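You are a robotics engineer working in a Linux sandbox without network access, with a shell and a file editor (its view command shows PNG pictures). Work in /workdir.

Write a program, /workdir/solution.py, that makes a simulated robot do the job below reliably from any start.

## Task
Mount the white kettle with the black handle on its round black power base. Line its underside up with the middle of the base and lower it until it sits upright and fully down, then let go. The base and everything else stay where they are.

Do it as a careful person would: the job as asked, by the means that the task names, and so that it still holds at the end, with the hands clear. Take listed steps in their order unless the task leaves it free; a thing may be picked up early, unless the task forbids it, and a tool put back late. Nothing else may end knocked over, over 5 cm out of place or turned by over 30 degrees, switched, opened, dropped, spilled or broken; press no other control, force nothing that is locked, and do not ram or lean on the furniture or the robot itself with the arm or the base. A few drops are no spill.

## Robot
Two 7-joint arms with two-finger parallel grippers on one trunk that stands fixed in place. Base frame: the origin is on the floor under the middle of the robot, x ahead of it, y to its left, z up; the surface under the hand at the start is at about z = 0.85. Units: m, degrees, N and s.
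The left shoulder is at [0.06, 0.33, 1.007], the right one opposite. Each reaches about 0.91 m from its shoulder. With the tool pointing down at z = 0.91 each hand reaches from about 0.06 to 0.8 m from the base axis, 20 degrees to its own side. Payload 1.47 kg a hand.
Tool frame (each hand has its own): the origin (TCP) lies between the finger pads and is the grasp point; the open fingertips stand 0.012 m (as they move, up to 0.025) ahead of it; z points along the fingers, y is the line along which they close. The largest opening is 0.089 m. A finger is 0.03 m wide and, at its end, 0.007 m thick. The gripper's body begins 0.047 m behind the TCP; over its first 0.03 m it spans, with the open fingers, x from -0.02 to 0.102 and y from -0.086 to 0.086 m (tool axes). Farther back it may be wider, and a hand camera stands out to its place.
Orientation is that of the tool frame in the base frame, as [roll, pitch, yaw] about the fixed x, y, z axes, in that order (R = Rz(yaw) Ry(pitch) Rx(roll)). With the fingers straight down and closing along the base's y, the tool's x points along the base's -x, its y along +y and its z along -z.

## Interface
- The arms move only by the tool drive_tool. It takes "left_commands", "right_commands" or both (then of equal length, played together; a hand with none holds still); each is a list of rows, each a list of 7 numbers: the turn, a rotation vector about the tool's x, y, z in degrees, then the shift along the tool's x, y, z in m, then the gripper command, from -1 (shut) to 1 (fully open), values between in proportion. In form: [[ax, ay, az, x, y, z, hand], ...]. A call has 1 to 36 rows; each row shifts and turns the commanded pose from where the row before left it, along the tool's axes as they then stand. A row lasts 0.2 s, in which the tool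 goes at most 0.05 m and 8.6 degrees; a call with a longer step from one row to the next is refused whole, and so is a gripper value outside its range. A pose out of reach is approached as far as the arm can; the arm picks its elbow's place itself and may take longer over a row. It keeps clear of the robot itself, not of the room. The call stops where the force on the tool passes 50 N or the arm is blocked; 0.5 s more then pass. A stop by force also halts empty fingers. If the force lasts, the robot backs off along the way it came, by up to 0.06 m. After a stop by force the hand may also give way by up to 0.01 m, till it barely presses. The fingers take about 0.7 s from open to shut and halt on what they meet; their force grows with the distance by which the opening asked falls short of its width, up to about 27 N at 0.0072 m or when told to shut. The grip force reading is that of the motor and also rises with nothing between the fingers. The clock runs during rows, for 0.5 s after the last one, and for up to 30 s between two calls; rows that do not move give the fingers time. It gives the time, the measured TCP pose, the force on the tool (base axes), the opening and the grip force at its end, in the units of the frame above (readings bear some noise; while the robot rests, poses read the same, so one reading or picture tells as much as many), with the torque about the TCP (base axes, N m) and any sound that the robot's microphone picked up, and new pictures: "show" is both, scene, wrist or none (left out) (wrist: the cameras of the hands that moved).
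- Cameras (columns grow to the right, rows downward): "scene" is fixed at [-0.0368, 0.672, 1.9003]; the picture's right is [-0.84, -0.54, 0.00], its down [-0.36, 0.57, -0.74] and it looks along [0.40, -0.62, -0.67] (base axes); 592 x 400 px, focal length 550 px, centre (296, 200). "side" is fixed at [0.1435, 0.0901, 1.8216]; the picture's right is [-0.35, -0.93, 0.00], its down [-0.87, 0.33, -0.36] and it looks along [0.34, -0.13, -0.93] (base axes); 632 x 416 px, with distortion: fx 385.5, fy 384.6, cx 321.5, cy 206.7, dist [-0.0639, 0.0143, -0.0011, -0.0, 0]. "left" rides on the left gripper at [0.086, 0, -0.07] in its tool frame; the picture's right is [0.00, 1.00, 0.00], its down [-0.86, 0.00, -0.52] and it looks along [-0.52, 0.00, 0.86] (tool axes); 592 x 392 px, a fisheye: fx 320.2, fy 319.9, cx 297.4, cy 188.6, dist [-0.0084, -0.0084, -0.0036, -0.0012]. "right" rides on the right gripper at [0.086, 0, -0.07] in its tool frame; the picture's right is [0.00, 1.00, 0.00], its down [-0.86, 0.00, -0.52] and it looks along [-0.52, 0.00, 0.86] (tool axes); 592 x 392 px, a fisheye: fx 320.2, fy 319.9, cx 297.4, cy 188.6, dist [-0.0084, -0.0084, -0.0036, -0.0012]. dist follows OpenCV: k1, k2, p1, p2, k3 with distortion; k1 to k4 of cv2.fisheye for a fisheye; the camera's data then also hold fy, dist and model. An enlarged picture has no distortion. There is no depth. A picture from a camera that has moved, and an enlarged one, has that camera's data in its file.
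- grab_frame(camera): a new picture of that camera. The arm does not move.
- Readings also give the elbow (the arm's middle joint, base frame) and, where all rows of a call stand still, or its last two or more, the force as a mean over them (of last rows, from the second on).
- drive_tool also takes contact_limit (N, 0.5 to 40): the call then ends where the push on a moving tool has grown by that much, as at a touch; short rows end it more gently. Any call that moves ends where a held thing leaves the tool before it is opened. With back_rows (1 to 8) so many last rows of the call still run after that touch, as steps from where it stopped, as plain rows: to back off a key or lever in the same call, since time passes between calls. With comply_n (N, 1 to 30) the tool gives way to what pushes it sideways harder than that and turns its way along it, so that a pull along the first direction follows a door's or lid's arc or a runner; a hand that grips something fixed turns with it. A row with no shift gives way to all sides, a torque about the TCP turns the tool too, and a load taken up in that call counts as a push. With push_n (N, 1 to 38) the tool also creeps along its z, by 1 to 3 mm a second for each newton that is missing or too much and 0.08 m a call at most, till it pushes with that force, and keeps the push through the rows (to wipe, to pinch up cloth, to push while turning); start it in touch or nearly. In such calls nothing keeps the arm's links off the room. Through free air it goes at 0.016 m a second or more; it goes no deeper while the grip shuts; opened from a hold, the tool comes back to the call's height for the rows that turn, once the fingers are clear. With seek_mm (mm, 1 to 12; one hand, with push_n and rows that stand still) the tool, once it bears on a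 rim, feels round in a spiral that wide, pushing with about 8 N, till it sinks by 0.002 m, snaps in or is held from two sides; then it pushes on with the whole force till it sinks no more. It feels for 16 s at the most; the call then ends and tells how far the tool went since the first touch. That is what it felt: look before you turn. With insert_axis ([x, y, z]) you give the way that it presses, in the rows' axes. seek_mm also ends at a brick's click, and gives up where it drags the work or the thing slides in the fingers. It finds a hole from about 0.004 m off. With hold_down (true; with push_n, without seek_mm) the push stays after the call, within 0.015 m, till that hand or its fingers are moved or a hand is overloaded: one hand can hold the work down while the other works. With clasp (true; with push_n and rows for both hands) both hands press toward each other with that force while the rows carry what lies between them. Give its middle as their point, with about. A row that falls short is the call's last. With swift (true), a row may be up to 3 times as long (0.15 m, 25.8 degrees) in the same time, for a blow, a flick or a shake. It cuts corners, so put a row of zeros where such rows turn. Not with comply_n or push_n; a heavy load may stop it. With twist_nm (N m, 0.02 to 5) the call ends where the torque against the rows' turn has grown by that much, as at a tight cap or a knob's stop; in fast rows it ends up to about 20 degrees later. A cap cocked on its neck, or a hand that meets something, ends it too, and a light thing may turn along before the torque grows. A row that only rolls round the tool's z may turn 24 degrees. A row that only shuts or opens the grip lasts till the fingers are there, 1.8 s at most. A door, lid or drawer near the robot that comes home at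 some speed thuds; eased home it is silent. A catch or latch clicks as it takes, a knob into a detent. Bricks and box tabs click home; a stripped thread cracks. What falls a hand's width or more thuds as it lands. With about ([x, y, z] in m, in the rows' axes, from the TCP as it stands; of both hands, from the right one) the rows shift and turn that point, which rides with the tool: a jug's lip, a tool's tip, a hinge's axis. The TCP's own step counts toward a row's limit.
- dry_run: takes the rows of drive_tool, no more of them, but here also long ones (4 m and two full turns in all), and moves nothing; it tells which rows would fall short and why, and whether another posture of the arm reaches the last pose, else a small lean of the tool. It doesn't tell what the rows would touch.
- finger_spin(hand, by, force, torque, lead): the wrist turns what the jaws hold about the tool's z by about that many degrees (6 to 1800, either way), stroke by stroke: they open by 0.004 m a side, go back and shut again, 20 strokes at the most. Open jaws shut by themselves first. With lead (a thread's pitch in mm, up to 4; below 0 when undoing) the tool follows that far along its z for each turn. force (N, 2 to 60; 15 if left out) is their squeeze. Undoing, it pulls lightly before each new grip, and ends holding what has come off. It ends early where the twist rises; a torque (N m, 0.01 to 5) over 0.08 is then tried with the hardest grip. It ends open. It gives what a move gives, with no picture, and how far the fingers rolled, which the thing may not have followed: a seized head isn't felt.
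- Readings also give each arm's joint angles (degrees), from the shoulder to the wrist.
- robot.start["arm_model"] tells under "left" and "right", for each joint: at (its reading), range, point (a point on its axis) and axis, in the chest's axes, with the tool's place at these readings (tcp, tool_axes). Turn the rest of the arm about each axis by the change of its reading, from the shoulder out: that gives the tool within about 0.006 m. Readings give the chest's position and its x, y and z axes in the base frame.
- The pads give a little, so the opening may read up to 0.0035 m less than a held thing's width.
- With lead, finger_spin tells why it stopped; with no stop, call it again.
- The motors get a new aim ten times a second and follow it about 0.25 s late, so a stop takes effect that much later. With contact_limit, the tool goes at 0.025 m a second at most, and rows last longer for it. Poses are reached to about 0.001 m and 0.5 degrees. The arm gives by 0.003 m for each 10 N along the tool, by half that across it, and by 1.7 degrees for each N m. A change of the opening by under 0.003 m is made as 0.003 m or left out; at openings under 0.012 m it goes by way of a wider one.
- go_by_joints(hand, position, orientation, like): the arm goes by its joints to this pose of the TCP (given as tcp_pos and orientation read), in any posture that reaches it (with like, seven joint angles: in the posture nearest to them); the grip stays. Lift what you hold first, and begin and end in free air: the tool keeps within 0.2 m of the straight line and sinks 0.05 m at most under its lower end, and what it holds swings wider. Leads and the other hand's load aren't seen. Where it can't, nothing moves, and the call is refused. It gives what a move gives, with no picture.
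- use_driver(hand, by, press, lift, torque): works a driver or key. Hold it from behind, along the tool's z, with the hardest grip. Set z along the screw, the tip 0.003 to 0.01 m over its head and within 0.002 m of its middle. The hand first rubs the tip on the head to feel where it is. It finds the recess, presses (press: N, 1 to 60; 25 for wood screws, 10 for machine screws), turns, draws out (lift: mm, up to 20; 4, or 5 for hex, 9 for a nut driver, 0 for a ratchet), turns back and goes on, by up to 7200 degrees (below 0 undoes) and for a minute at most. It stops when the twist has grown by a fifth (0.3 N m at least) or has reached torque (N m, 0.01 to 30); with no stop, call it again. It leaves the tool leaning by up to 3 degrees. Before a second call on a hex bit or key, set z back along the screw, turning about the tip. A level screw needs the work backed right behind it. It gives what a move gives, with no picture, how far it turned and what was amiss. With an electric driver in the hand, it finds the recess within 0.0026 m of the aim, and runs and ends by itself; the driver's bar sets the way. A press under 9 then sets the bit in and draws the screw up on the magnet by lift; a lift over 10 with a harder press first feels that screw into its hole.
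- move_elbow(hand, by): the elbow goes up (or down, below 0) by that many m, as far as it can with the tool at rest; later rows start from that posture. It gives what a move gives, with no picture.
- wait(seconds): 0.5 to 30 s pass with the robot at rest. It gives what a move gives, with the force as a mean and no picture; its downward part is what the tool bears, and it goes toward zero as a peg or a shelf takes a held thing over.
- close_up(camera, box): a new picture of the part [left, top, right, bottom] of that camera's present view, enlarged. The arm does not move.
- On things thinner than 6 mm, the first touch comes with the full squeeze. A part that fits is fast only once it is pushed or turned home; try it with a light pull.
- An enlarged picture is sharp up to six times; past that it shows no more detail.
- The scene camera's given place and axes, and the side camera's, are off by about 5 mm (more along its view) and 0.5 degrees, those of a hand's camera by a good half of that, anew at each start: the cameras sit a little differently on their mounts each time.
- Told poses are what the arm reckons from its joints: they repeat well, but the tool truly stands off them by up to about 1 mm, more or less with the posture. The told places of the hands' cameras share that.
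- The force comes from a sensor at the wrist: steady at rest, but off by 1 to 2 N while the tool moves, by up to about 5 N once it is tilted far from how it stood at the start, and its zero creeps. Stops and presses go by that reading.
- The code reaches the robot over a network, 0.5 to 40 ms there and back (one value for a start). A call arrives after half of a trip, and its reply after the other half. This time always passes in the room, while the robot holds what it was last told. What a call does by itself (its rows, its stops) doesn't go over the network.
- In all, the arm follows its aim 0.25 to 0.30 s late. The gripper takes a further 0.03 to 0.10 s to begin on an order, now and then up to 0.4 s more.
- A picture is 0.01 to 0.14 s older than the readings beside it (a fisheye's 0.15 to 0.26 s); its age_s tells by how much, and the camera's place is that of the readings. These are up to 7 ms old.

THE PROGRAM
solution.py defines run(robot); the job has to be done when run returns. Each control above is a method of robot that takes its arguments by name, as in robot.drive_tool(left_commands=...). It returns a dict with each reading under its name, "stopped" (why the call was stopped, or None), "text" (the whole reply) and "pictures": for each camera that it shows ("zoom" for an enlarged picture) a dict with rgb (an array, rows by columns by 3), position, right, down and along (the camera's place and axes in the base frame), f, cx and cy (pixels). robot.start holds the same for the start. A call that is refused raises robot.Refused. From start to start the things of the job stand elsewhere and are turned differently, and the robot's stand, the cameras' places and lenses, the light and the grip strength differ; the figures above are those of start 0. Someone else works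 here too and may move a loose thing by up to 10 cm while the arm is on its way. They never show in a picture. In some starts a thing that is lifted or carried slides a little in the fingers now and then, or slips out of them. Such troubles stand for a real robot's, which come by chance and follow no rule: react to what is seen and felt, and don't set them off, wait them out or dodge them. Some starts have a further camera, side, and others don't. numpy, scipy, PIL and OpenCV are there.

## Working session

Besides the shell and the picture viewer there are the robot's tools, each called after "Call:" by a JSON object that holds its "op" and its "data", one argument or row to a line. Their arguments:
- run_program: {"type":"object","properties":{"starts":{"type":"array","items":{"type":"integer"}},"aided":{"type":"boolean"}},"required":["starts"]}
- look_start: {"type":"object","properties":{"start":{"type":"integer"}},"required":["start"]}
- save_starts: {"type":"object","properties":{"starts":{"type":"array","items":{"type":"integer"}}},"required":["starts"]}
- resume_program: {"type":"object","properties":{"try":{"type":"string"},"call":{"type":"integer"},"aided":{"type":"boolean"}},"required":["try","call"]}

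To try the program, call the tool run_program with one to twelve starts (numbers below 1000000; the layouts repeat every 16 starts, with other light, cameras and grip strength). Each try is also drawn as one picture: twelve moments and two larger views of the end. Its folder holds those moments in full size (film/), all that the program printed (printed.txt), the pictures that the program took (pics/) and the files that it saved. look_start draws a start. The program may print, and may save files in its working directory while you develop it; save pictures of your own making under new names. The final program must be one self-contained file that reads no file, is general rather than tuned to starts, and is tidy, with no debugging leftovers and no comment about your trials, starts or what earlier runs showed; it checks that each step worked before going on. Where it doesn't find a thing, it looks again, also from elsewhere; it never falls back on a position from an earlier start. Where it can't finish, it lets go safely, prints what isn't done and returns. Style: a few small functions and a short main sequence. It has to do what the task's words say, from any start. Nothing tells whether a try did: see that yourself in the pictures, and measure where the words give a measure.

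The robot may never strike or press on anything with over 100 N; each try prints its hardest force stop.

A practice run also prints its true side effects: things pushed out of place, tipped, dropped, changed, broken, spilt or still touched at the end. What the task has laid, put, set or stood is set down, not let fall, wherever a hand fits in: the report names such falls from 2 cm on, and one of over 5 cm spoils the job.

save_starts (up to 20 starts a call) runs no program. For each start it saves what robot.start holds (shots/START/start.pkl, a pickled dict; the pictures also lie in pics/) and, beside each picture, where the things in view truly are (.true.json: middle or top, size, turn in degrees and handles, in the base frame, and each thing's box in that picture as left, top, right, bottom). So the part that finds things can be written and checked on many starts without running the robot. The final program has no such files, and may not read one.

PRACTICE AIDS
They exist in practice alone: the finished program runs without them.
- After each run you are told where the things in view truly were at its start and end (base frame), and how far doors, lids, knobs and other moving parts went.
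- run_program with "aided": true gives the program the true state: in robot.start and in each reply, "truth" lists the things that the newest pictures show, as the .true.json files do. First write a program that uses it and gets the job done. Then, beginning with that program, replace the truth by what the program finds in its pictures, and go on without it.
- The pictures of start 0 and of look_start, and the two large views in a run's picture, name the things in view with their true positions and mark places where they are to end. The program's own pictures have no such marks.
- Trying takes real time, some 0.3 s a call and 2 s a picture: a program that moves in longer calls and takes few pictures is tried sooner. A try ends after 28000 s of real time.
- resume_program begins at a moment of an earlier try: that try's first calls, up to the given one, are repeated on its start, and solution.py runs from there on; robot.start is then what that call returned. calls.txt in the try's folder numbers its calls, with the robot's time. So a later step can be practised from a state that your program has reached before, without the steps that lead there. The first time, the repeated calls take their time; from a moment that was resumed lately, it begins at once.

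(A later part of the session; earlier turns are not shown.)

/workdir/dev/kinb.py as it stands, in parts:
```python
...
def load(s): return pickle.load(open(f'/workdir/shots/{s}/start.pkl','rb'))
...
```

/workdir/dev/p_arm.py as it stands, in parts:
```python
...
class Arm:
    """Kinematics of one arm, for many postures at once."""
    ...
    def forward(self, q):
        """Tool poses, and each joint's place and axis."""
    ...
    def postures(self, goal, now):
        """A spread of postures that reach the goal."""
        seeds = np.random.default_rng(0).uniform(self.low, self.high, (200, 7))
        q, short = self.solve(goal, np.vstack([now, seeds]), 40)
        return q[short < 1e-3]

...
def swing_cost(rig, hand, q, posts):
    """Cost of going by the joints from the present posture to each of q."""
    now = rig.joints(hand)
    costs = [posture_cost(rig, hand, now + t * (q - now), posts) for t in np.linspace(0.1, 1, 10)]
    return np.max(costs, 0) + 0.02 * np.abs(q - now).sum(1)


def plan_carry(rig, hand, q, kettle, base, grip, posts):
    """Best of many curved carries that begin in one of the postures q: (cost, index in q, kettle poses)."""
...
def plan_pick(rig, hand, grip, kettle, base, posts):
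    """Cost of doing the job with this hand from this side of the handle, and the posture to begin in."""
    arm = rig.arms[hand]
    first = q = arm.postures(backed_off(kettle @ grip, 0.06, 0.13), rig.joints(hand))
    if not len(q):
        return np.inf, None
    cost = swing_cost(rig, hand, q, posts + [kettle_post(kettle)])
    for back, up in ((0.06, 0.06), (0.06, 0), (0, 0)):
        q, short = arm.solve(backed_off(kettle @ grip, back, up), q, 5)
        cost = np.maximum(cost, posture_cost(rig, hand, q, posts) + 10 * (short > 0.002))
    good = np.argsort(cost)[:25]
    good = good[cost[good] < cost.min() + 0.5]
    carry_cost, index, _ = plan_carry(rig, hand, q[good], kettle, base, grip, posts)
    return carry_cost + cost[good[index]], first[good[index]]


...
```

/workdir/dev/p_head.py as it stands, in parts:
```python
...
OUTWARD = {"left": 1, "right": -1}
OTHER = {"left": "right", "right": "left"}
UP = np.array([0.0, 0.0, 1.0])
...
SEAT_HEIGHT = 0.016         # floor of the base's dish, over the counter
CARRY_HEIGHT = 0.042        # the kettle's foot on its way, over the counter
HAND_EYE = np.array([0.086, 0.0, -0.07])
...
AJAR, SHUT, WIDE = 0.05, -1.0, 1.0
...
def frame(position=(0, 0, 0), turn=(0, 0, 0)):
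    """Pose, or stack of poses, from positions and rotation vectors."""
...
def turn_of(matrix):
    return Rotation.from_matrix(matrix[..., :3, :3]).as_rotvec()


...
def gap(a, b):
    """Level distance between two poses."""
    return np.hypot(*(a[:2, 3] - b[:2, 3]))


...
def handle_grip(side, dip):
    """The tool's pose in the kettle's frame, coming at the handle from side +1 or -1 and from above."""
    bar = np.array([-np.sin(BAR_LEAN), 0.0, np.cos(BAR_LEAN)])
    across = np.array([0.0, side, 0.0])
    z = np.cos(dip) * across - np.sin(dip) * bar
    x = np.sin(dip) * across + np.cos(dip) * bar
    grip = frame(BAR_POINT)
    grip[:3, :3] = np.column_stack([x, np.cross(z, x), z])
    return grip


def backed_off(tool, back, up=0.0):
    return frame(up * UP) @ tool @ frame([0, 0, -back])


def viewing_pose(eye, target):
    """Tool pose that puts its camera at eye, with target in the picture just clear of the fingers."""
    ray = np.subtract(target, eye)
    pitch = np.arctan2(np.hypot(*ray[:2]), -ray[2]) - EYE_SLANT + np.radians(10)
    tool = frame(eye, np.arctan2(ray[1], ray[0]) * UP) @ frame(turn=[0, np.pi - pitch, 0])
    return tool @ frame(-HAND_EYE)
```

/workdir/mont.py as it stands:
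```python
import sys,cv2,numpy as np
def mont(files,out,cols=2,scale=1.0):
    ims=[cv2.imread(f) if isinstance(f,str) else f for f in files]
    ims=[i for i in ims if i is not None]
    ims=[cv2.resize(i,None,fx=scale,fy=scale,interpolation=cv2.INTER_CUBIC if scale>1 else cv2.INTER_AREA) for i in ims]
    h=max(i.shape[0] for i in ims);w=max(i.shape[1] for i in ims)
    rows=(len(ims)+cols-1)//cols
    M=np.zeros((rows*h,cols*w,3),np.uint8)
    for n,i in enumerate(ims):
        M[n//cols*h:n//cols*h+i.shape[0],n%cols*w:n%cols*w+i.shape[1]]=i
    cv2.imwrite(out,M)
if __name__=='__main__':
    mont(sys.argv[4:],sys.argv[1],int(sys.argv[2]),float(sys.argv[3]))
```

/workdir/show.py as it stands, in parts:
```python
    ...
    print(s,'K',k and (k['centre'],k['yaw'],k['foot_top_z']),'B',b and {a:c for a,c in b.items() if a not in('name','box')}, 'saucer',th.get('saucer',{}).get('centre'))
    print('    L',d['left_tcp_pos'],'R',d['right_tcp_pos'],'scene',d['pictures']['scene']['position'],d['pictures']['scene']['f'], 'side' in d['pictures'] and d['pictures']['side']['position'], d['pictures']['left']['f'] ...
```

View /workdir/v/a.png

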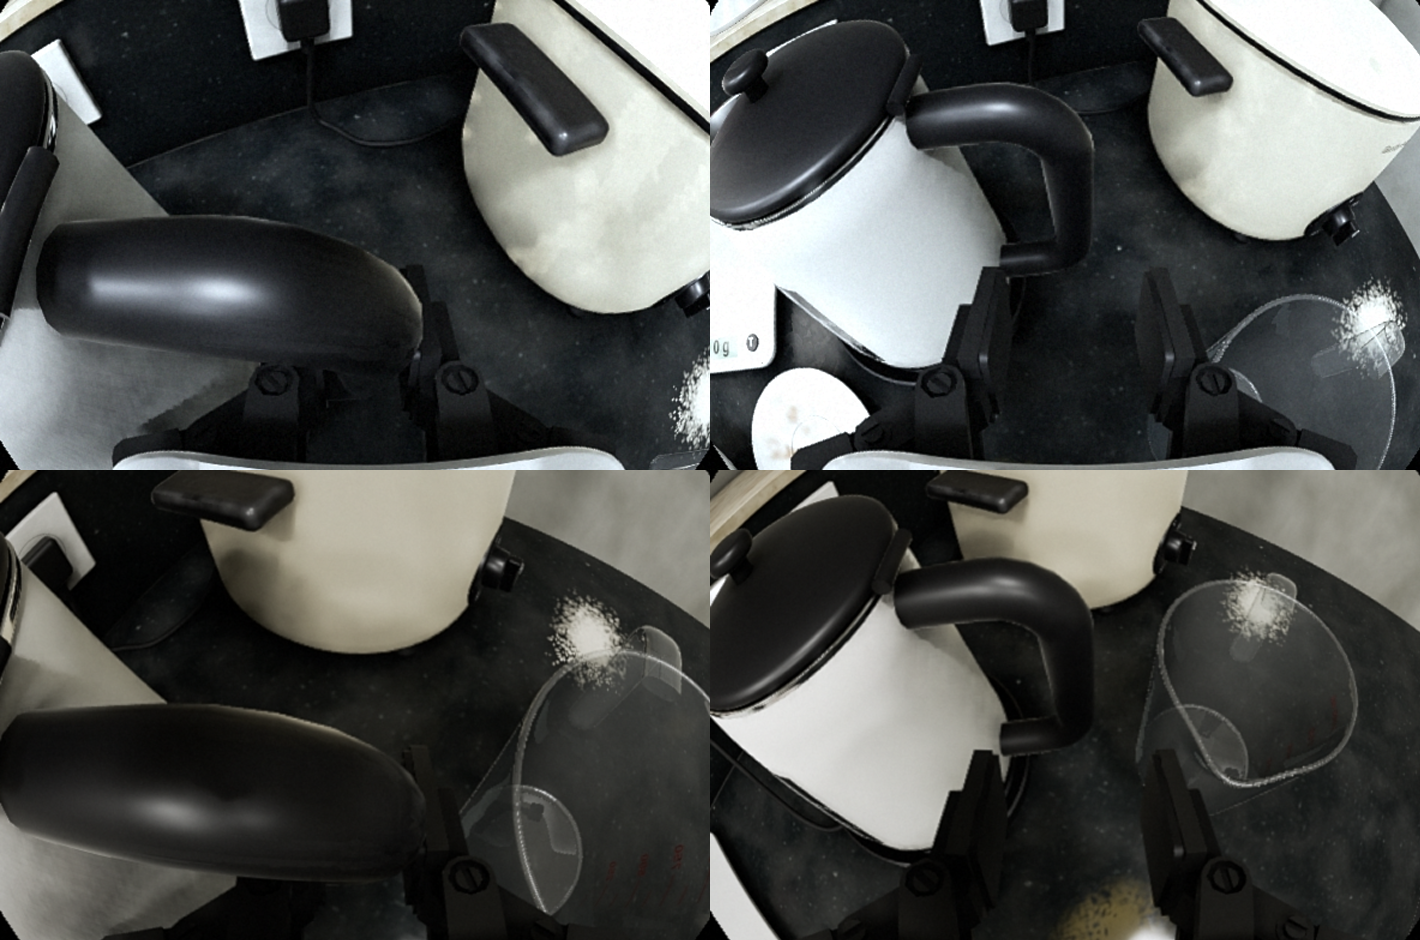

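```bash
cd /workdir; cat > dev/p_rig.py <<'EOF'


# ---------------------------------------------------------------- the robot

class Rig:
    """The robot with its latest readings."""

    def __init__(self, robot):
        self.robot, self.state = robot, robot.start
        self.arms = {hand: Arm(robot.start, hand) for hand in OTHER}
        self.jaws = dict.fromkeys(OTHER, WIDE)

    def tool(self, hand):
        turn = Rotation.from_euler("xyz", self.state[hand + "_orientation"], degrees=True)
        return frame(self.state[hand + "_tcp_pos"], turn.as_rotvec())

    def joints(self, hand):
        return np.radians(self.state[hand + "_joint angles"])

    def balls(self, hand):
        return self.arms[hand].balls(self.joints(hand)[None])[0]

    def rest(self):
        self.state = self.robot.wait(seconds=0.5)

    def drive(self, hand, rows, **limits):
        """Play rows of six numbers; tells why they stopped short, if they did."""
        for i in range(0, len(rows), 36):
            commands = [[*map(float, row), self.jaws[hand]] for row in rows[i:i + 36]]
            self.state = self.robot.drive_tool(**{hand + "_commands": commands}, **limits)
            if self.state["stopped"]:
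                return self.state["stopped"]
        return None

    def follow(self, hand, goals, step=0.03, **limits):
        """Go straight from goal pose to goal pose; tells why it stopped short, if it did."""
        rows = []
        for here, goal in zip([self.tool(hand)] + goals, goals):
            change = np.linalg.inv(here) @ goal
            turn, shift = turn_of(change), change[:3, 3]
            count = int(max(np.linalg.norm(shift) / step, np.linalg.norm(turn) / 0.1)) + 1
            rows += [np.append(np.degrees(turn), shift @ frame(turn=turn * i / count)[:3, :3]) / count
                     for i in range(count)]
        stop = self.drive(hand, rows, **limits)
        if not stop and np.linalg.norm((self.tool(hand) - goals[-1])[:3, 3]) > 0.02:
            return "out of reach"
        return stop

    def set_jaws(self, hand, opening):
        self.jaws[hand] = opening
        self.drive(hand, np.zeros((6, 6)))

    def swing(self, hand, posture):
        """Go by the joints to a posture; tells whether the arm got there."""
        goal = self.arms[hand].forward(posture[None])[0][0]
        angles = Rotation.from_matrix(goal[:3, :3]).as_euler("xyz", degrees=True)
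        try:
            self.state = self.robot.go_by_joints(hand=hand, position=goal[:3, 3].tolist(),
                                                 orientation=angles.tolist(), like=np.degrees(posture).tolist())
        except self.robot.Refused:
            return False
        return not self.state["stopped"]
EOF
cat > dev/e6.py <<'EOF'


import pickle, time
LOG=[]
def th(truth,name):
    return next((t for t in truth if t['name']==name),None)
def snap(rig,tag,cam,around=None,radius=0.2):
    if around is None:
        r=rig.robot.grab_frame(camera=cam); pic=r['pictures'][cam]; rig.raw[cam]=pic
    else:
        raw=rig.raw[cam]; C=np.array([raw['right'],raw['down'],raw['along']]); p=C@(np.array(around)-raw['position'])
        t=np.arctan2(np.hypot(p[0],p[1]),p[2]); uv=raw['f']*t*p[:2]/np.hypot(p[0],p[1])+[raw['cx'],raw['cy']]
        h=raw['f']*radius/np.linalg.norm(p); H,W=raw['rgb'].shape[:2]
        box=np.clip(np.r_[uv-h,uv+h],0,[W,H,W,H]).round().astype(int).tolist()
        try: r=rig.robot.close_up(camera=cam,box=box)
        except rig.robot.Refused as e: print(tag,e); return
        pic=r['pictures']['zoom']
    for t in r.get('truth',[]): rig.truth[t['name']]=t
    LOG.append(dict(tag=tag,cam=cam,zoom=around is not None,pic=pic,truth=r.get('truth',[]),known=dict(rig.truth),state={k:v for k,v in rig.state.items() if k not in('pictures','truth')},keys=list(r)))
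def truths(rig):
    k=rig.truth['kettle']; y=np.radians(k['yaw']); c=np.array(k['centre'])
    K=frame([c[0]-.0285*np.cos(y),c[1]-.0285*np.sin(y),c[2]-.098],y*UP)
    b=rig.truth['kettle base']; return K,frame([*(b.get('top') or b['centre'])[:2],.85])
HIGH=[(0.6,0,0.42,1.1)]
def lookout(rig,h,eye,target):
    q=rig.arms[h].postures(viewing_pose(np.multiply(eye,[1,OUTWARD[h],1]),target),rig.joints(h)); c=swing_cost(rig,h,q,HIGH)
    for i in c.argsort()[:3]:
        if rig.swing(h,q[i]): return
        print('swing failed',h,rig.state['stopped'])
def say(rig,h,tag,*a):
    s=rig.state; k=rig.truth['kettle']
    print(tag,*a,'q',np.round(s[h+'_joint angles']).astype(int),'F',s[h+'_force'],'w',s[h+'_gripper_width'],'K',k['centre'],k['yaw'],k['tilt'])
A=([.33,.50,1.36],[.55,0,.9]); B=([.14,.2,1.33],[.5,0.03,.85])
def job(rig):
    for h in OTHER: rig.follow(h,[frame((1.22-rig.tool(h)[2,3])*UP)@rig.tool(h)])
    for name,L in (('B',B),('A',A)):
        for h in OTHER: lookout(rig,h,*L)
        rig.rest()
        for h in OTHER: snap(rig,name,h)
        K,Bs=truths(rig)
        for h in OTHER:
            snap(rig,name+'base',h,Bs[:3,3],0.2)
            if name=='A': snap(rig,name+'kettle',h,K[:3,3]+.11*UP,0.22)
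    o=np.array(rig.truth['saucer']['centre'][:2])-[.615,.167]
    posts=[(.548+o[0],-.165+o[1],.075,.995),(.565+o[0],.315+o[1],.075,.918),(.773+o[0],-.33+o[1],.15,1.08)]
    for attempt in range(3):
        K,Bs=truths(rig)
        plans=[(*plan_pick(rig,h,handle_grip(s,np.radians(d)),K,Bs,posts),h,s,d) for h in OTHER for s in(-1,1) for d in (20,30,45)]
        c,q,h,s,d=min(plans,key=lambda p:p[0]); ob=OTHER[h]; grip=handle_grip(s,np.radians(d))
        print('plan',round(c,2),h,s,d,np.degrees(q).round(),rig.swing(h,q))
        rig.set_jaws(h,AJAR); bad=False
        for tag,back in (('hover',0.07),('pre',0),('grasp',None)):
            rig.rest(); snap(rig,tag,h); snap(rig,tag,ob,K[:3,3]+.11*UP,0.22)
            K2,Bs=truths(rig)
            if gap(K,K2)>0.015: say(rig,h,'MOVED at '+tag,gap(K,K2)); bad=True; break
            if back is not None:
                st=rig.follow(h,[backed_off(K2@grip,back)],step=0.005,contact_limit=5)
                if st: say(rig,h,tag,st); bad=True; break
        if not bad: break
        if tag=='grasp': rig.follow(h,[backed_off(rig.tool(h),.07)])
        rig.follow(h,[frame((1.15-rig.tool(h)[2,3])*UP)@rig.tool(h)]); lookout(rig,h,*A); rig.rest(); snap(rig,'A2',h); snap(rig,'A2',ob)
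    rig.set_jaws(h,SHUT); rig.rest(); snap(rig,'shut',ob,K[:3,3]+.11*UP,0.22); say(rig,h,'shut')
    K,Bs=truths(rig); grip=np.linalg.inv(K)@rig.tool(h)
    st=rig.follow(h,[frame(CARRY_HEIGHT*UP)@rig.tool(h)],step=0.01); rig.rest()
    snap(rig,'lifted',h); snap(rig,'lifted',ob,K[:3,3]+.15*UP,0.22); say(rig,h,'lifted',st)
    c,_,route=plan_carry(rig,h,rig.joints(h)[None],K,Bs,grip,posts)
    for leg in (route[1:8],route[8:15],route[15:]):
        st=rig.follow(h,[k@grip for k in leg]); rig.rest(); snap(rig,'carry',ob,leg[-1][:3,3]+.11*UP,0.22); say(rig,h,'carry',round(c,2),st)
    snap(rig,'above',h); snap(rig,'above','scene')
    K,B2=truths(rig); print('off',(K-B2)[:3,3].round(4),'base moved',gap(Bs,B2))
    rig.follow(h,[frame(np.append((B2-K)[:2,3],0))@rig.tool(h)])
    z=rig.tool(h)[2,3]
    st=rig.follow(h,[frame(-0.04*UP)@rig.tool(h)],step=0.002,contact_limit=8); rig.rest(); snap(rig,'seated',ob,B2[:3,3]+.12*UP,0.17); say(rig,h,'seated',st,round(z-rig.tool(h)[2,3],4))
    rig.set_jaws(h,AJAR); st=rig.follow(h,[backed_off(rig.tool(h),.07),backed_off(rig.tool(h),.07,.13)]); lookout(rig,h,*A); rig.rest()
    snap(rig,'end',h)
    for x in OTHER: snap(rig,'end',x,B2[:3,3]+.12*UP,0.17)
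    K,B2=truths(rig); say(rig,h,'end',st,(K-B2)[:3,3].round(4))
def run(robot):
    np.set_printoptions(suppress=True,linewidth=200)
    rig=Rig(robot); rig.raw={}; rig.truth={t['name']:t for t in robot.start['truth']}
    try: job(rig)
    finally: pickle.dump(dict(log=LOG,start={k:v for k,v in robot.start.items()}),open('log.pkl','wb'))
EOF
sed -i 's/backed_off(kettle @ grip, 0.06, 0.13)/backed_off(kettle @ grip, 0.07, 0.14)/; s/((0.06, 0.06), (0.06, 0), (0, 0))/((0.07, 0.07), (0.07, 0), (0, 0))/' dev/p_arm.py
sed -i 's/CARRY_HEIGHT = 0.042 /CARRY_HEIGHT = 0.044 /' dev/p_head.py
cat dev/p_head.py dev/p_arm.py dev/p_rig.py dev/e6.py > solution.py; python3 -c "import solution"
```

```text
(no output)
```

Call:
{"op": "run_program", "data": {
  "starts": [5,9],
  "aided": true
}}

```text
start 5: the program ran to its end; ended at 78 s after 60 calls; force stops 0; side effects: none; picture: runs/007_start5/film.png
truly, at the start (base frame, m): kettle middle [0.335, 0.144, 0.948], turned 7.0 degrees; kettle base top [0.74, 0.078, 0.867], turned -90.0 degrees; kettle lid middle [0.307, 0.141, 1.049], turned to -0.0 degrees (shut 0.0, open 82.0); measuring jug middle [0.548, -0.115, 0.922], turned -90.0 degrees; kettle switch middle [0.371, 0.051, 0.872], turned to -0.0 degrees (shut 0.0, open 14.0); rice bowl middle [0.565, 0.365, 0.884], turned -90.0 degrees; saucer middle [0.615, 0.217, 0.86], turned -90.0 degrees; electric pot heat dial middle [0.643, -0.28, 0.902], turned to 210.0 degrees (shut 210.0, open 0.0); electric pot lid middle [0.773, -0.28, 1.065], turned -90.0 degrees
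truly, at the end (base frame, m): kettle middle [0.764, 0.092, 0.964], turned 29.0 degrees; kettle base top [0.74, 0.078, 0.867], turned -90.0 degrees
truly, parts that move: kettle lid turns from 0 (shut) to 82 (open) degrees: -0 at the start, -0 to -0 on the way, -0 at the end; kettle switch turns from 0 (shut) to 14 (open) degrees: -0 at the start, -0 to -0 on the way, 0 at the end; electric pot heat dial turns from 210 (shut) to 0 (open) degrees: 210 at the start, 210 to 210 on the way, 210 at the end; kitchen scale tare button slides from 0 (shut) to 2 (open) mm: -0 at the start, -0 to -0 on the way, -0 at the end
plan 0.22 left -1 30 [  -3.  -27.  -10.  130.   56.   85. -107.] True
shut q [   5  -16   -6  148   70   64 -128] F [-3.7, -1.5, 0.3] w 0.0229 K [0.338, 0.144, 0.948] 6.0 0
lifted None q [   5  -21   -6  145   66   66 -121] F [-1.1, -1.1, -8.6] w 0.0229 K [0.339, 0.144, 0.991] 7.0 1
carry 0.04 None q [   6    4   -5  120   72   61 -119] F [-0.8, -1.1, -8.9] w 0.0229 K [0.491, 0.132, 0.985] 13.0 1
carry 0.04 None q [   6   26   -4   91   73   57 -109] F [-1.0, -0.8, -8.6] w 0.0229 K [0.639, 0.112, 0.986] 21.0 1
carry 0.04 None q [  7  51  -5  53  68  54 -91] F [-0.8, -0.5, -8.8] w 0.0229 K [0.766, 0.092, 0.986] 28.0 1
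off [0.0008 0.0006 0.038 ] base moved 0.0
seated stopped in row 17 (left hand): the force on the tool changed by as much as was asked; the commanded pose now lies on the row's line, as far along as the tool got 0.0228 q [  6  52  -4  55  69  53 -93] F [-0.7, -0.9, -5.4] w 0.0229 K [0.765, 0.092, 0.964] 28.0 0
end None [-0.0009  0.0002  0.016 ] q [-112   38  133   71   -8  115  131] F [-0.4, -0.2, 0.5] w 0.0461 K [0.764, 0.092, 0.964] 29.0 0

start 9: the program ran to its end; ended at 123 s after 91 calls; force stops 0; side effects: used saucer was pushed out of place; picture: runs/007_start9/film.png
truly, at the start (base frame, m): kettle middle [0.338, 0.158, 0.948], turned 77.0 degrees; kettle base top [0.846, 0.139, 0.867], turned 179.0 degrees; kettle lid middle [0.331, 0.13, 1.049], turned to -0.0 degrees (shut 0.0, open 82.0); kettle switch middle [0.437, 0.16, 0.872], turned to -0.0 degrees (shut 0.0, open 14.0); electric pot heat dial middle [0.643, -0.28, 0.902], turned to 210.0 degrees (shut 210.0, open 0.0); measuring jug middle [0.548, -0.115, 0.922], turned -90.0 degrees; rice bowl middle [0.565, 0.365, 0.884], turned -90.0 degrees; electric pot lid middle [0.773, -0.28, 1.065], turned -90.0 degrees; saucer middle [0.615, 0.217, 0.86], turned -90.0 degrees; electric pot middle [0.773, -0.28, 0.945], turned -90.0 degrees; teaspoon middle [0.535, 0.605, 0.857], turned -68.0 degrees; kitchen scale tare button middle [0.725, 0.271, 0.869], slid to -0.0 (shut 0.0, open 0.002)
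truly, at the end (base frame, m): kettle middle [0.516, 0.275, 0.953], turned 108.0 degrees; kettle base top [0.846, 0.139, 0.867], turned 179.0 degrees; kettle lid middle [0.515, 0.256, 1.055], turned to -0.0 degrees (shut 0.0, open 82.0)
truly, parts that move: kettle lid turns from 0 (shut) to 82 (open) degrees: -0 at the start, -0 to -0 on the way, -0 at the end; kettle switch turns from 0 (shut) to 14 (open) degrees: -0 at the start, -0 to -0 on the way, 0 at the end; electric pot heat dial turns from 210 (shut) to 0 (open) degrees: 210 at the start, 210 to 210 on the way, 210 at the end; kitchen scale tare button slides from 0 (shut) to 2 (open) mm: -0 at the start, -0 to -0 on the way, -0 at the end; left china cupboard door turns from 0 (shut) to 108 (open) degrees: 0 at the start, 0 to 0 on the way, 0 at the end
plan 0.82 left 1 45 [ 58.  40. -79.  58.  15. 148. 148.] True
MOVED at pre 0.08924311950823986 q [ 73  42 -82  89  20 124 152] F [-0.2, -1.1, 0.3] w 0.0469 K [0.379, 0.078, 0.948] 75.0 0
plan 0.23 left -1 45 [ 66. -63. -14. 145. -46.  67.  47.] True
pre stopped in row 15 (left hand): the force on the tool changed by as much as was asked; the commanded pose now lies on the row's line, as far along as the tool got q [ 57 -49 -32 165 -77  34  68] F [0.2, 1.1, 0.1] w 0.0469 K [0.379, 0.078, 0.948] 75.0 0
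plan 0.18 left -1 45 [  6. -47.   3. 142.  22.  43. -33.] True
pre stopped in row 15 (left hand): the force on the tool changed by as much as was asked; the commanded pose now lies on the row's line, as far along as the tool got q [ 31 -25 -11 159  38   1 -50] F [0.1, 1.7, 0.2] w 0.0469 K [0.44, 0.126, 0.948] 60.0 0
shut q [ 15 -14 -37  69  23 119 104] F [0.1, 0.3, 0.5] w 0.0 K [0.516, 0.275, 0.953] 108.0 7
lifted None q [ 10   1 -53  45  43 135 101] F [-0.1, 0.4, 0.4] w 0.0 K [0.516, 0.275, 0.953] 108.0 7
carry 11.26 None q [ 25 -11 -20  64  19 107 139] F [-0.2, 0.4, 0.3] w 0.0 K [0.516, 0.275, 0.953] 108.0 7
carry 11.26 None q [ 22  12 -19  39  23 106 150] F [-0.1, 0.6, 0.3] w 0.0 K [0.516, 0.275, 0.953] 108.0 7
carry 11.26 out of reach q [ 12  24 -13  18  27 114 154] F [-0.1, 0.8, 0.4] w 0.0 K [0.516, 0.275, 0.953] 108.0 7
off [-0.3212  0.1089  0.005 ] base moved 0.0
seated None 0.0406 q [ 21   3 -12  60  17  92 150] F [-0.1, 0.8, 0.6] w 0.0 K [0.516, 0.275, 0.953] 108.0 7
end out of reach [-0.3212  0.1089  0.005 ] q [ 10 -14 -34  69  25 120 103] F [0.1, 0.3, 0.5] w 0.0469 K [0.516, 0.275, 0.953] 108.0 7
```

View /workdir/runs/007_start9/film.png

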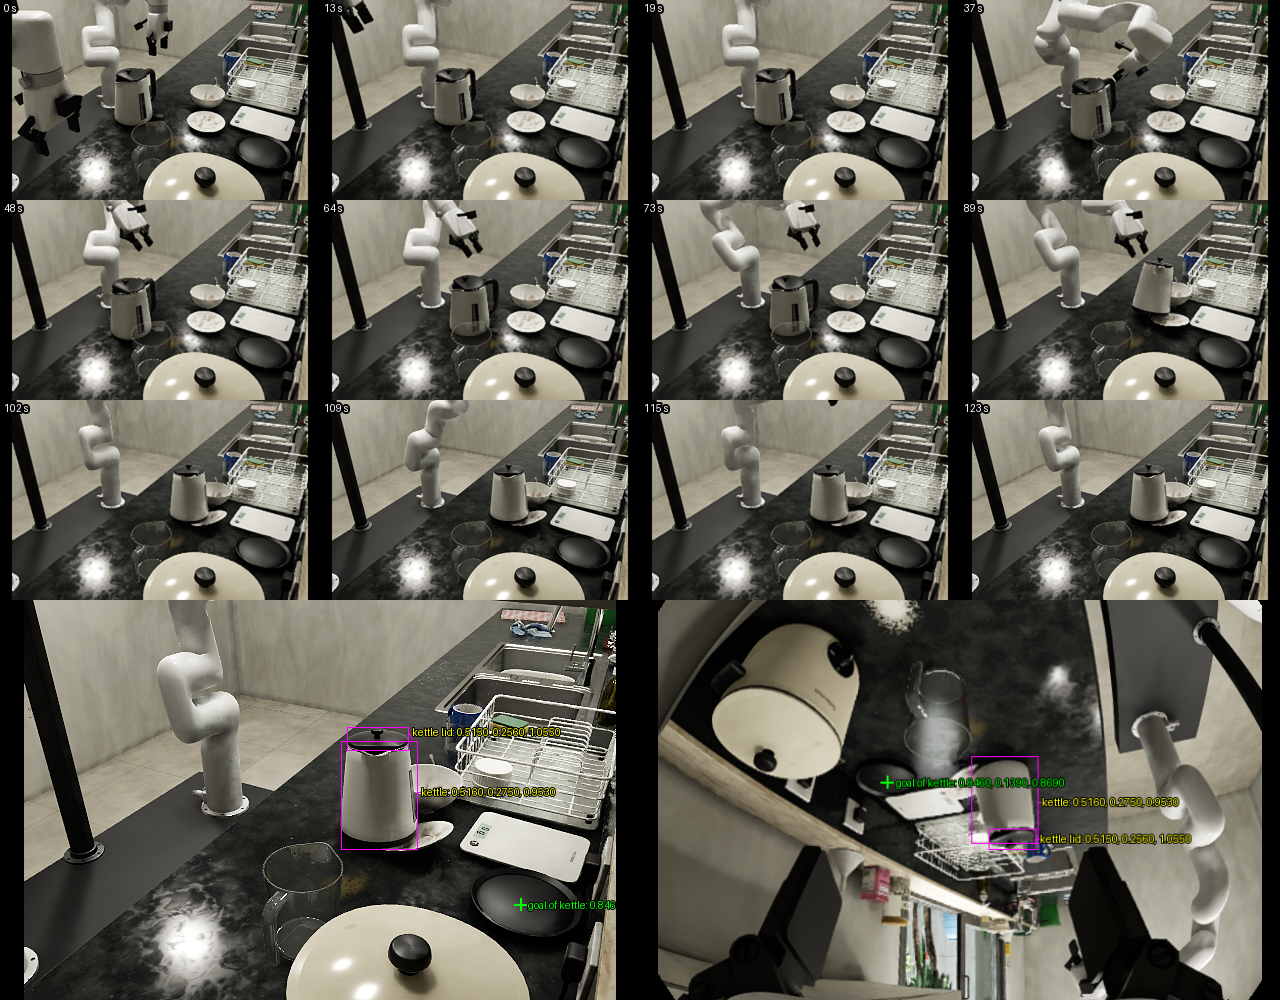

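```bash
cd /workdir; cat > dev/lg.py <<'EOF'
import pickle,sys,numpy as np,cv2
sys.path.insert(0,'.')
from mont import mont
d=pickle.load(open(sys.argv[1]+'/log.pkl','rb'))['log']
for i,e in enumerate(d):
    k=next((t for t in e['truth'] if t['name']=='kettle'),None); s=e['state']
    if len(sys.argv)<3: print(i,e['tag'],e['cam'],e['zoom'],e['pic']['rgb'].shape[:2],k and (k['centre'],k['yaw']),s['time'],s['left_tcp_pos'],s['right_tcp_pos'])
if len(sys.argv)>2:
    idx=eval(sys.argv[2]); ims=[]
    for i in idx:
        im=np.ascontiguousarray(d[i]['pic']['rgb'][...,::-1]); cv2.putText(im,f"{i} {d[i]['tag']} {d[i]['cam']}",(5,20),0,.7,(0,255,255),2); ims.append(im)
    mont(ims,'v/a.png',int(sys.argv[3]),float(sys.argv[4]))
else: print(d[0]['keys'],d[2]['keys'])
EOF
python3 dev/lg.py runs/007_start9; cat runs/007_start9/calls.txt | tr '\n' ';'
```

```text
0 B left False (392, 592) ([0.338, 0.158, 0.948], 77.0) 7.2 [0.2341, 0.1557, 1.2913] [0.2284, -0.1435, 1.2945]
1 B right False (392, 592) ([0.338, 0.158, 0.948], 77.0) 7.2 [0.2341, 0.1557, 1.2913] [0.2284, -0.1435, 1.2945]
2 Bbase left True (592, 592) ([0.338, 0.158, 0.948], 77.0) 7.2 [0.2341, 0.1557, 1.2913] [0.2284, -0.1435, 1.2945]
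3 Bbase right True (592, 592) ([0.338, 0.158, 0.948], 77.0) 7.2 [0.2341, 0.1557, 1.2913] [0.2284, -0.1435, 1.2945]
4 A left False (392, 592) ([0.338, 0.158, 0.948], 77.0) 20.4 [0.3739, 0.3998, 1.34] [0.3741, -0.4004, 1.3398]
5 A right False (392, 592) ([0.338, 0.158, 0.948], 77.0) 20.4 [0.3739, 0.3998, 1.34] [0.3741, -0.4004, 1.3398]
6 Abase left True (592, 592) ([0.338, 0.158, 0.948], 77.0) 20.4 [0.3739, 0.3998, 1.34] [0.3741, -0.4004, 1.3398]
7 Akettle left True (592, 592) ([0.338, 0.158, 0.948], 77.0) 20.4 [0.3739, 0.3998, 1.34] [0.3741, -0.4004, 1.3398]
8 Abase right True (592, 592) ([0.338, 0.158, 0.948], 77.0) 20.4 [0.3739, 0.3998, 1.34] [0.3741, -0.4004, 1.3398]
9 Akettle right True (592, 592) ([0.338, 0.158, 0.948], 77.0) 20.4 [0.3739, 0.3998, 1.34] [0.3741, -0.4004, 1.3398]
10 hover left False (392, 592) ([0.338, 0.158, 0.948], 77.0) 30.6 [0.4067, 0.2361, 1.1642] [0.3741, -0.4003, 1.3398]
11 hover right True (592, 592) ([0.338, 0.158, 0.948], 77.0) 30.6 [0.4067, 0.2361, 1.1642] [0.3741, -0.4003, 1.3398]
12 pre left False (392, 592) ([0.379, 0.078, 0.948], 75.0) 37.8 [0.4072, 0.2361, 1.0254] [0.374, -0.4004, 1.3398]
13 pre right True (592, 592) ([0.379, 0.078, 0.948], 75.0) 37.8 [0.4072, 0.2361, 1.0254] [0.374, -0.4004, 1.3398]
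14 A2 left False (392, 592) ([0.379, 0.078, 0.948], 75.0) 42.5 [0.3744, 0.4001, 1.3404] [0.374, -0.4005, 1.3398]
15 A2 right False (392, 592) ([0.379, 0.078, 0.948], 75.0) 42.5 [0.3744, 0.4001, 1.3404] [0.374, -0.4005, 1.3398]
16 hover left False (392, 592) ([0.379, 0.078, 0.948], 75.0) 50.9 [0.3554, 0.18, 1.1645] [0.374, -0.4004, 1.3398]
17 hover right True (592, 592) ([0.379, 0.078, 0.948], 75.0) 50.9 [0.3554, 0.18, 1.1645] [0.374, -0.4004, 1.3398]
18 pre left False (392, 592) ([0.379, 0.078, 0.948], 75.0) 58.3 [0.355, 0.1794, 1.025] [0.3741, -0.4004, 1.3398]
19 pre right True (592, 592) ([0.379, 0.078, 0.948], 75.0) 58.3 [0.355, 0.1794, 1.025] [0.3741, -0.4004, 1.3398]
20 A2 left False (392, 592) ([0.44, 0.126, 0.948], 60.0) 67.3 [0.374, 0.3998, 1.3404] [0.374, -0.4004, 1.3398]
21 A2 right False (392, 592) ([0.44, 0.126, 0.948], 60.0) 67.3 [0.374, 0.3998, 1.3404] [0.374, -0.4004, 1.3398]
22 hover left False (392, 592) ([0.44, 0.126, 0.948], 60.0) 75.9 [0.443, 0.2308, 1.1643] [0.3741, -0.4004, 1.3398]
23 hover right True (592, 592) ([0.44, 0.126, 0.948], 60.0) 75.9 [0.443, 0.2308, 1.1643] [0.3741, -0.4004, 1.3398]
24 pre left False (392, 592) ([0.44, 0.126, 0.948], 60.0) 83.1 [0.4434, 0.2306, 1.0255] [0.374, -0.4004, 1.3398]
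25 pre right True (592, 592) ([0.44, 0.126, 0.948], 60.0) 83.1 [0.4434, 0.2306, 1.0255] [0.374, -0.4004, 1.3398]
26 A2 left False (392, 592) ([0.516, 0.275, 0.953], 108.0) 93.9 [0.3743, 0.4, 1.3409] [0.3741, -0.4004, 1.3398]
27 A2 right False (392, 592) ([0.516, 0.275, 0.953], 108.0) 93.9 [0.3743, 0.4, 1.3409] [0.3741, -0.4004, 1.3398]
28 shut right True (592, 592) ([0.516, 0.275, 0.953], 108.0) 97.1 [0.3743, 0.4, 1.3409] [0.3741, -0.4004, 1.3398]
29 lifted left False (392, 592) ([0.516, 0.275, 0.953], 108.0) 99.7 [0.3737, 0.4003, 1.384] [0.3741, -0.4004, 1.3398]
30 lifted right True (592, 592) ([0.516, 0.275, 0.953], 108.0) 99.7 [0.3737, 0.4003, 1.384] [0.3741, -0.4004, 1.3398]
31 carry right True (592, 592) ([0.516, 0.275, 0.953], 108.0) 103.5 [0.4284, 0.2393, 1.38] [0.3741, -0.4003, 1.3398]
32 carry right True (592, 592) ([0.516, 0.275, 0.953], 108.0) 106.7 [0.5269, 0.1778, 1.3795] [0.3741, -0.4003, 1.3398]
33 carry right True (592, 592) ([0.516, 0.275, 0.953], 108.0) 108.8 [0.544, 0.1782, 1.379] [0.374, -0.4005, 1.3398]
34 above left False (392, 592) ([0.516, 0.275, 0.953], 108.0) 108.8 [0.544, 0.1782, 1.379] [0.374, -0.4005, 1.3398]
35 above scene False (400, 592) ([0.516, 0.275, 0.953], 108.0) 108.8 [0.544, 0.1782, 1.379] [0.374, -0.4005, 1.3398]
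36 seated right True (592, 592) ([0.516, 0.275, 0.953], 108.0) 115.4 [0.5461, 0.1772, 1.3385] [0.374, -0.4004, 1.3398]
37 end left False (392, 592) ([0.516, 0.275, 0.953], 108.0) 122.6 [0.3744, 0.3992, 1.3406] [0.374, -0.4004, 1.3398]
38 end left True (592, 592) ([0.516, 0.275, 0.953], 108.0) 122.6 [0.3744, 0.3992, 1.3406] [0.374, -0.4004, 1.3398]
39 end right True (592, 592) ([0.516, 0.275, 0.953], 108.0) 122.6 [0.3744, 0.3992, 1.3406] [0.374, -0.4004, 1.3398]
['stopped', 'text', 'taken', 'truth', 'pictures'] ['stopped', 'text', '3.37 times; it has an f, cx and cy of its own', 'truth', 'pictures']
1 1.4 s drive_tool;2 3.0 s drive_tool;3 4.4 s go_by_joints;4 6.2 s go_by_joints;5 7.2 s wait;6 7.2 s grab_frame;7 7.2 s grab_frame;8 7.2 s close_up;9 7.3 s close_up;10 13.4 s go_by_joints;11 19.4 s go_by_joints;12 20.4 s wait;13 20.4 s grab_frame;14 20.4 s grab_frame;15 20.4 s close_up;16 20.5 s close_up;17 20.5 s close_up;18 20.5 s close_up;19 27.4 s go_by_joints;20 29.5 s drive_tool;21 30.6 s wait;22 30.6 s grab_frame;23 30.6 s close_up;24 36.8 s drive_tool;25 37.8 s wait;26 37.8 s grab_frame;27 37.8 s close_up;28 39.4 s drive_tool;29 41.5 s go_by_joints;30 42.5 s wait;31 42.5 s grab_frame;32 42.5 s grab_frame;33 48.1 s go_by_joints;34 49.9 s drive_tool;35 50.9 s wait;36 50.9 s grab_frame;37 50.9 s close_up;38 57.3 s drive_tool;39 58.3 s wait;40 58.3 s grab_frame;41 58.4 s close_up;42 62.2 s drive_tool;43 64.0 s drive_tool;44 66.3 s go_by_joints;45 67.3 s wait;46 67.3 s grab_frame;47 67.3 s grab_frame;48 73.1 s go_by_joints;49 74.9 s drive_tool;50 75.9 s wait;51 75.9 s grab_frame;52 76.0 s close_up;53 82.1 s drive_tool;54 83.1 s wait;55 83.2 s grab_frame;56 83.2 s close_up;57 87.1 s drive_tool;58 89.4 s drive_tool;59 92.8 s go_by_joints;60 93.9 s wait;61 93.9 s grab_frame;62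 93.9 s grab_frame;63 96.1 s drive_tool;64 97.1 s wait;65 97.1 s close_up;66 98.7 s drive_tool;67 99.7 s wait;68 99.7 s grab_frame;69 99.7 s close_up;70 102.5 s drive_tool;71 103.5 s wait;72 103.5 s close_up;73 105.6 s drive_tool;74 106.7 s wait;75 106.7 s close_up;76 107.8 s drive_tool;77 108.8 s wait;78 108.8 s close_up;79 108.9 s grab_frame;80 108.9 s grab_frame;81 109.7 s drive_tool;82 114.4 s drive_tool;83 115.4 s wait;84 115.5 s close_up;85 117.6 s drive_tool;86 119.0 s drive_tool;87 121.5 s go_by_joints;88 122.6 s wait;89 122.6 s grab_frame;90 122.6 s close_up;91 122.6 s close_up;
```

```bash
cd /workdir; cat > dev/e7.py <<'EOF'


def run(robot):
    np.set_printoptions(suppress=True,linewidth=200,precision=4)
    class R: pass
    rig=Rig.__new__(Rig); rig.robot=robot; rig.state=robot.start; rig.jaws={'left':AJAR,'right':WIDE}
    rig.rest(); print(rig.tool('left'),rig.state['left_force'],rig.state['left_wrist_torque'])
    robot.grab_frame(camera='left'); robot.close_up(camera='scene',box=[190,110,330,250]); robot.close_up(camera='right',box=[310,150,390,230])
    for i in range(4):
        rig.drive('left',[[0,0,0,0,0,0.0015]]); rig.rest(); T=rig.tool('left')
        print(T[:3,3],np.array(rig.state['left_force'])@T[:3,:3],np.array(rig.state['left_wrist_torque'])@T[:3,:3])
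EOF
cat dev/p_head.py dev/p_arm.py dev/p_rig.py dev/e7.py > solution.py
```

```text
(no output)
```

Call:
{"op": "resume_program", "data": {
  "try": "007_start9",
  "call": 42,
  "aided": true
}}

```text
start 9: the program ran to its end; ended at 70 s after 12 calls; force stops 0; side effects: kettle is still touched; picture: runs/008_start9/film.png
truly, at the start (base frame, m): kettle middle [0.338, 0.158, 0.948], turned 77.0 degrees; kettle base top [0.846, 0.139, 0.867], turned 179.0 degrees; kettle lid middle [0.331, 0.13, 1.049], turned to -0.0 degrees (shut 0.0, open 82.0); kettle switch middle [0.437, 0.16, 0.872], turned to -0.0 degrees (shut 0.0, open 14.0); electric pot heat dial middle [0.643, -0.28, 0.902], turned to 210.0 degrees (shut 210.0, open 0.0); measuring jug middle [0.548, -0.115, 0.922], turned -90.0 degrees; rice bowl middle [0.565, 0.365, 0.884], turned -90.0 degrees; electric pot lid middle [0.773, -0.28, 1.065], turned -90.0 degrees; saucer middle [0.615, 0.217, 0.86], turned -90.0 degrees; electric pot middle [0.773, -0.28, 0.945], turned -90.0 degrees; teaspoon middle [0.535, 0.605, 0.857], turned -68.0 degrees; kitchen scale tare button middle [0.725, 0.271, 0.869], slid to -0.0 (shut 0.0, open 0.002)
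truly, at the end (base frame, m): kettle middle [0.381, 0.076, 0.948], turned 75.0 degrees; kettle base top [0.846, 0.139, 0.867], turned 179.0 degrees; kettle lid middle [0.373, 0.049, 1.049], turned to -0.0 degrees (shut 0.0, open 82.0); kettle switch middle [0.48, 0.074, 0.872], turned to 0.0 degrees (shut 0.0, open 14.0); saucer middle [0.615, 0.217, 0.86], turned -90.0 degrees; rice bowl middle [0.565, 0.365, 0.884], turned -90.0 degrees; measuring jug middle [0.548, -0.115, 0.922], turned -90.0 degrees; kitchen scale tare button middle [0.725, 0.271, 0.869], slid to -0.0 (shut 0.0, open 0.002)
truly, parts that move: kettle lid turns from 0 (shut) to 82 (open) degrees: -0 at the start, -0 to -0 on the way, -0 at the end; kettle switch turns from 0 (shut) to 14 (open) degrees: -0 at the start, -0 to -0 on the way, 0 at the end; electric pot heat dial turns from 210 (shut) to 0 (open) degrees: 210 at the start, 210 to 210 on the way, 210 at the end; kitchen scale tare button slides from 0 (shut) to 2 (open) mm: -0 at the start, -0 to -0 on the way, -0 at the end
[[ 0.6721 -0.2573  0.6943  0.402 ]
 [-0.2236 -0.9644 -0.1409  0.1697]
 [ 0.7059 -0.0605 -0.7058  0.9768]
 [ 0.      0.      0.      1.    ]] [0.3, 1.2, 0.1] [-0.12, 0.04, -0.14]
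[0.4029 0.1701 0.9758] [-0.1081 -1.0927 -0.1562] [-0.1724  0.0072  0.0111]
[0.4041 0.17   0.9751] [-0.3642 -2.138  -1.754 ] [-0.359   0.0158  0.0358]
[0.405  0.1697 0.9748] [-0.6783 -2.8239 -2.8697] [-0.4558  0.036   0.0507]
[0.4058 0.1698 0.9731] [ 0.0378 -3.5716 -1.8089] [-0.4034  0.0134 -0.0227]
```

```bash
cd /workdir; ls runs/008_start9/pics | tail -n 8; python3 mont.py v/a.png 3 1 $(ls runs/008_start9/pics/*.png | tail -n 3)
```

```text
054_left.json
054_left.png
055_zoom.json
055_zoom.png
056_zoom.json
056_zoom.png
```

View /workdir/v/a.png

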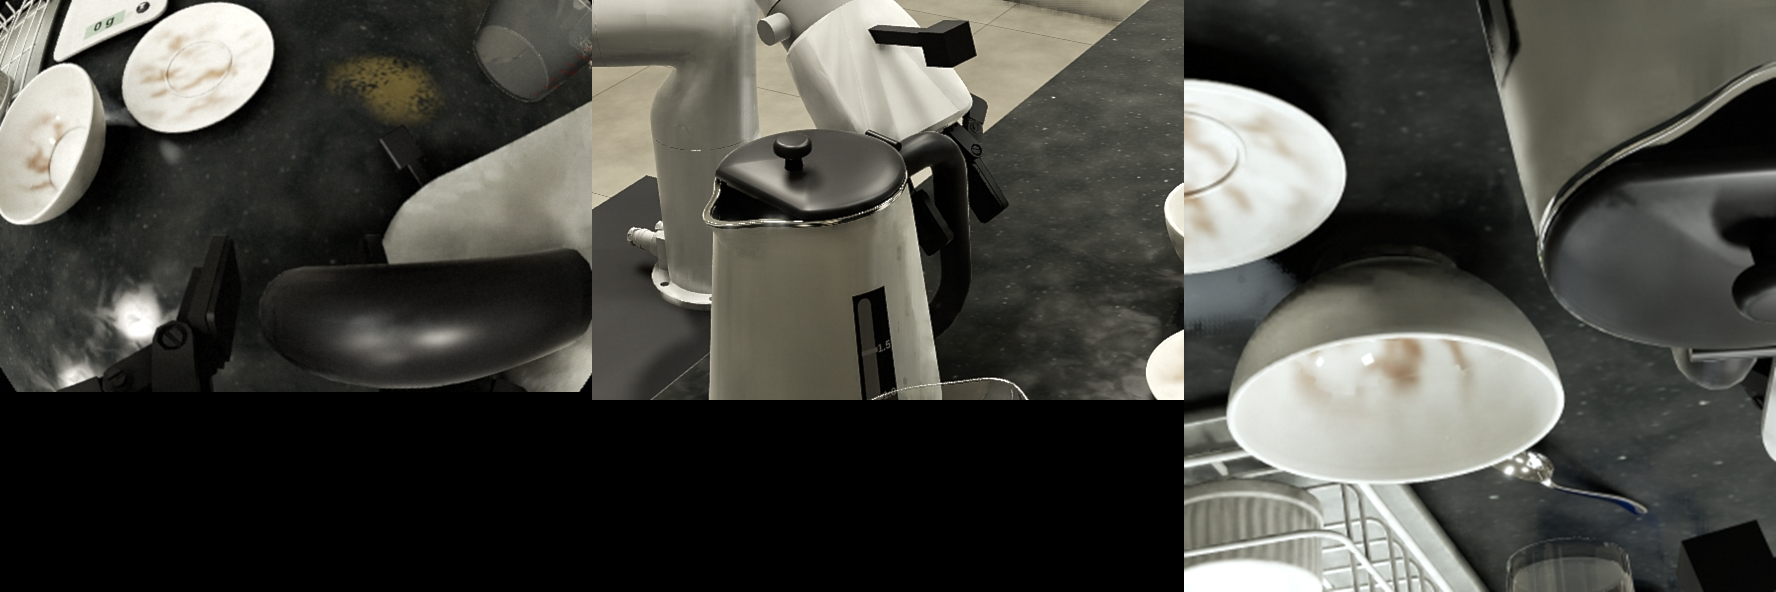

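```bash
cd /workdir; python3 - <<'EOF'
s=open('dev/p_head.py').read()
s=s.replace("    return grip\n","    return backed_off(grip, 0.005)\n")
open('dev/p_head.py','w').write(s)
s=open('dev/e6.py').read()
s=s.replace("for d in (20,30,45)]","for d in (20,30,40)]").replace("key=lambda p:p[0])","key=lambda p:p[0]+.01*abs(p[4]-30))")
s=s.replace("if tag=='grasp': rig.follow(h,[backed_off(rig.tool(h),.07)])","if tag!='hover': rig.follow(h,[backed_off(rig.tool(h),.07)])")
s=s.replace("    rig.set_jaws(h,SHUT);","    if bad: return\n    rig.set_jaws(h,SHUT);")
s=s.replace("""snap(rig,'carry',ob,leg[-1][:3,3]+.11*UP,0.22); say(rig,h,'carry',round(c,2),st)""","""snap(rig,'carry',ob,leg[-1][:3,3]+.11*UP,0.22)
        if st: say(rig,h,'carry',round(c,2),st); snap(rig,'trouble',ob); snap(rig,'trouble',h); return
    say(rig,h,'carry',round(c,2))""")
s=s.replace("say(rig,h,'seated',st,","say(rig,h,'seated',bool(st),").replace("; say(rig,h,'shut')","")
open('dev/e6.py','w').write(s)
EOF
cat dev/p_head.py dev/p_arm.py dev/p_rig.py dev/e6.py > solution.py; python3 dev/lg.py runs/007_start5 "[0,1,4,5,2,3,6,8,7,9,11,15,20,21,24,25]" 4 0.75
```

```text
(no output)
```

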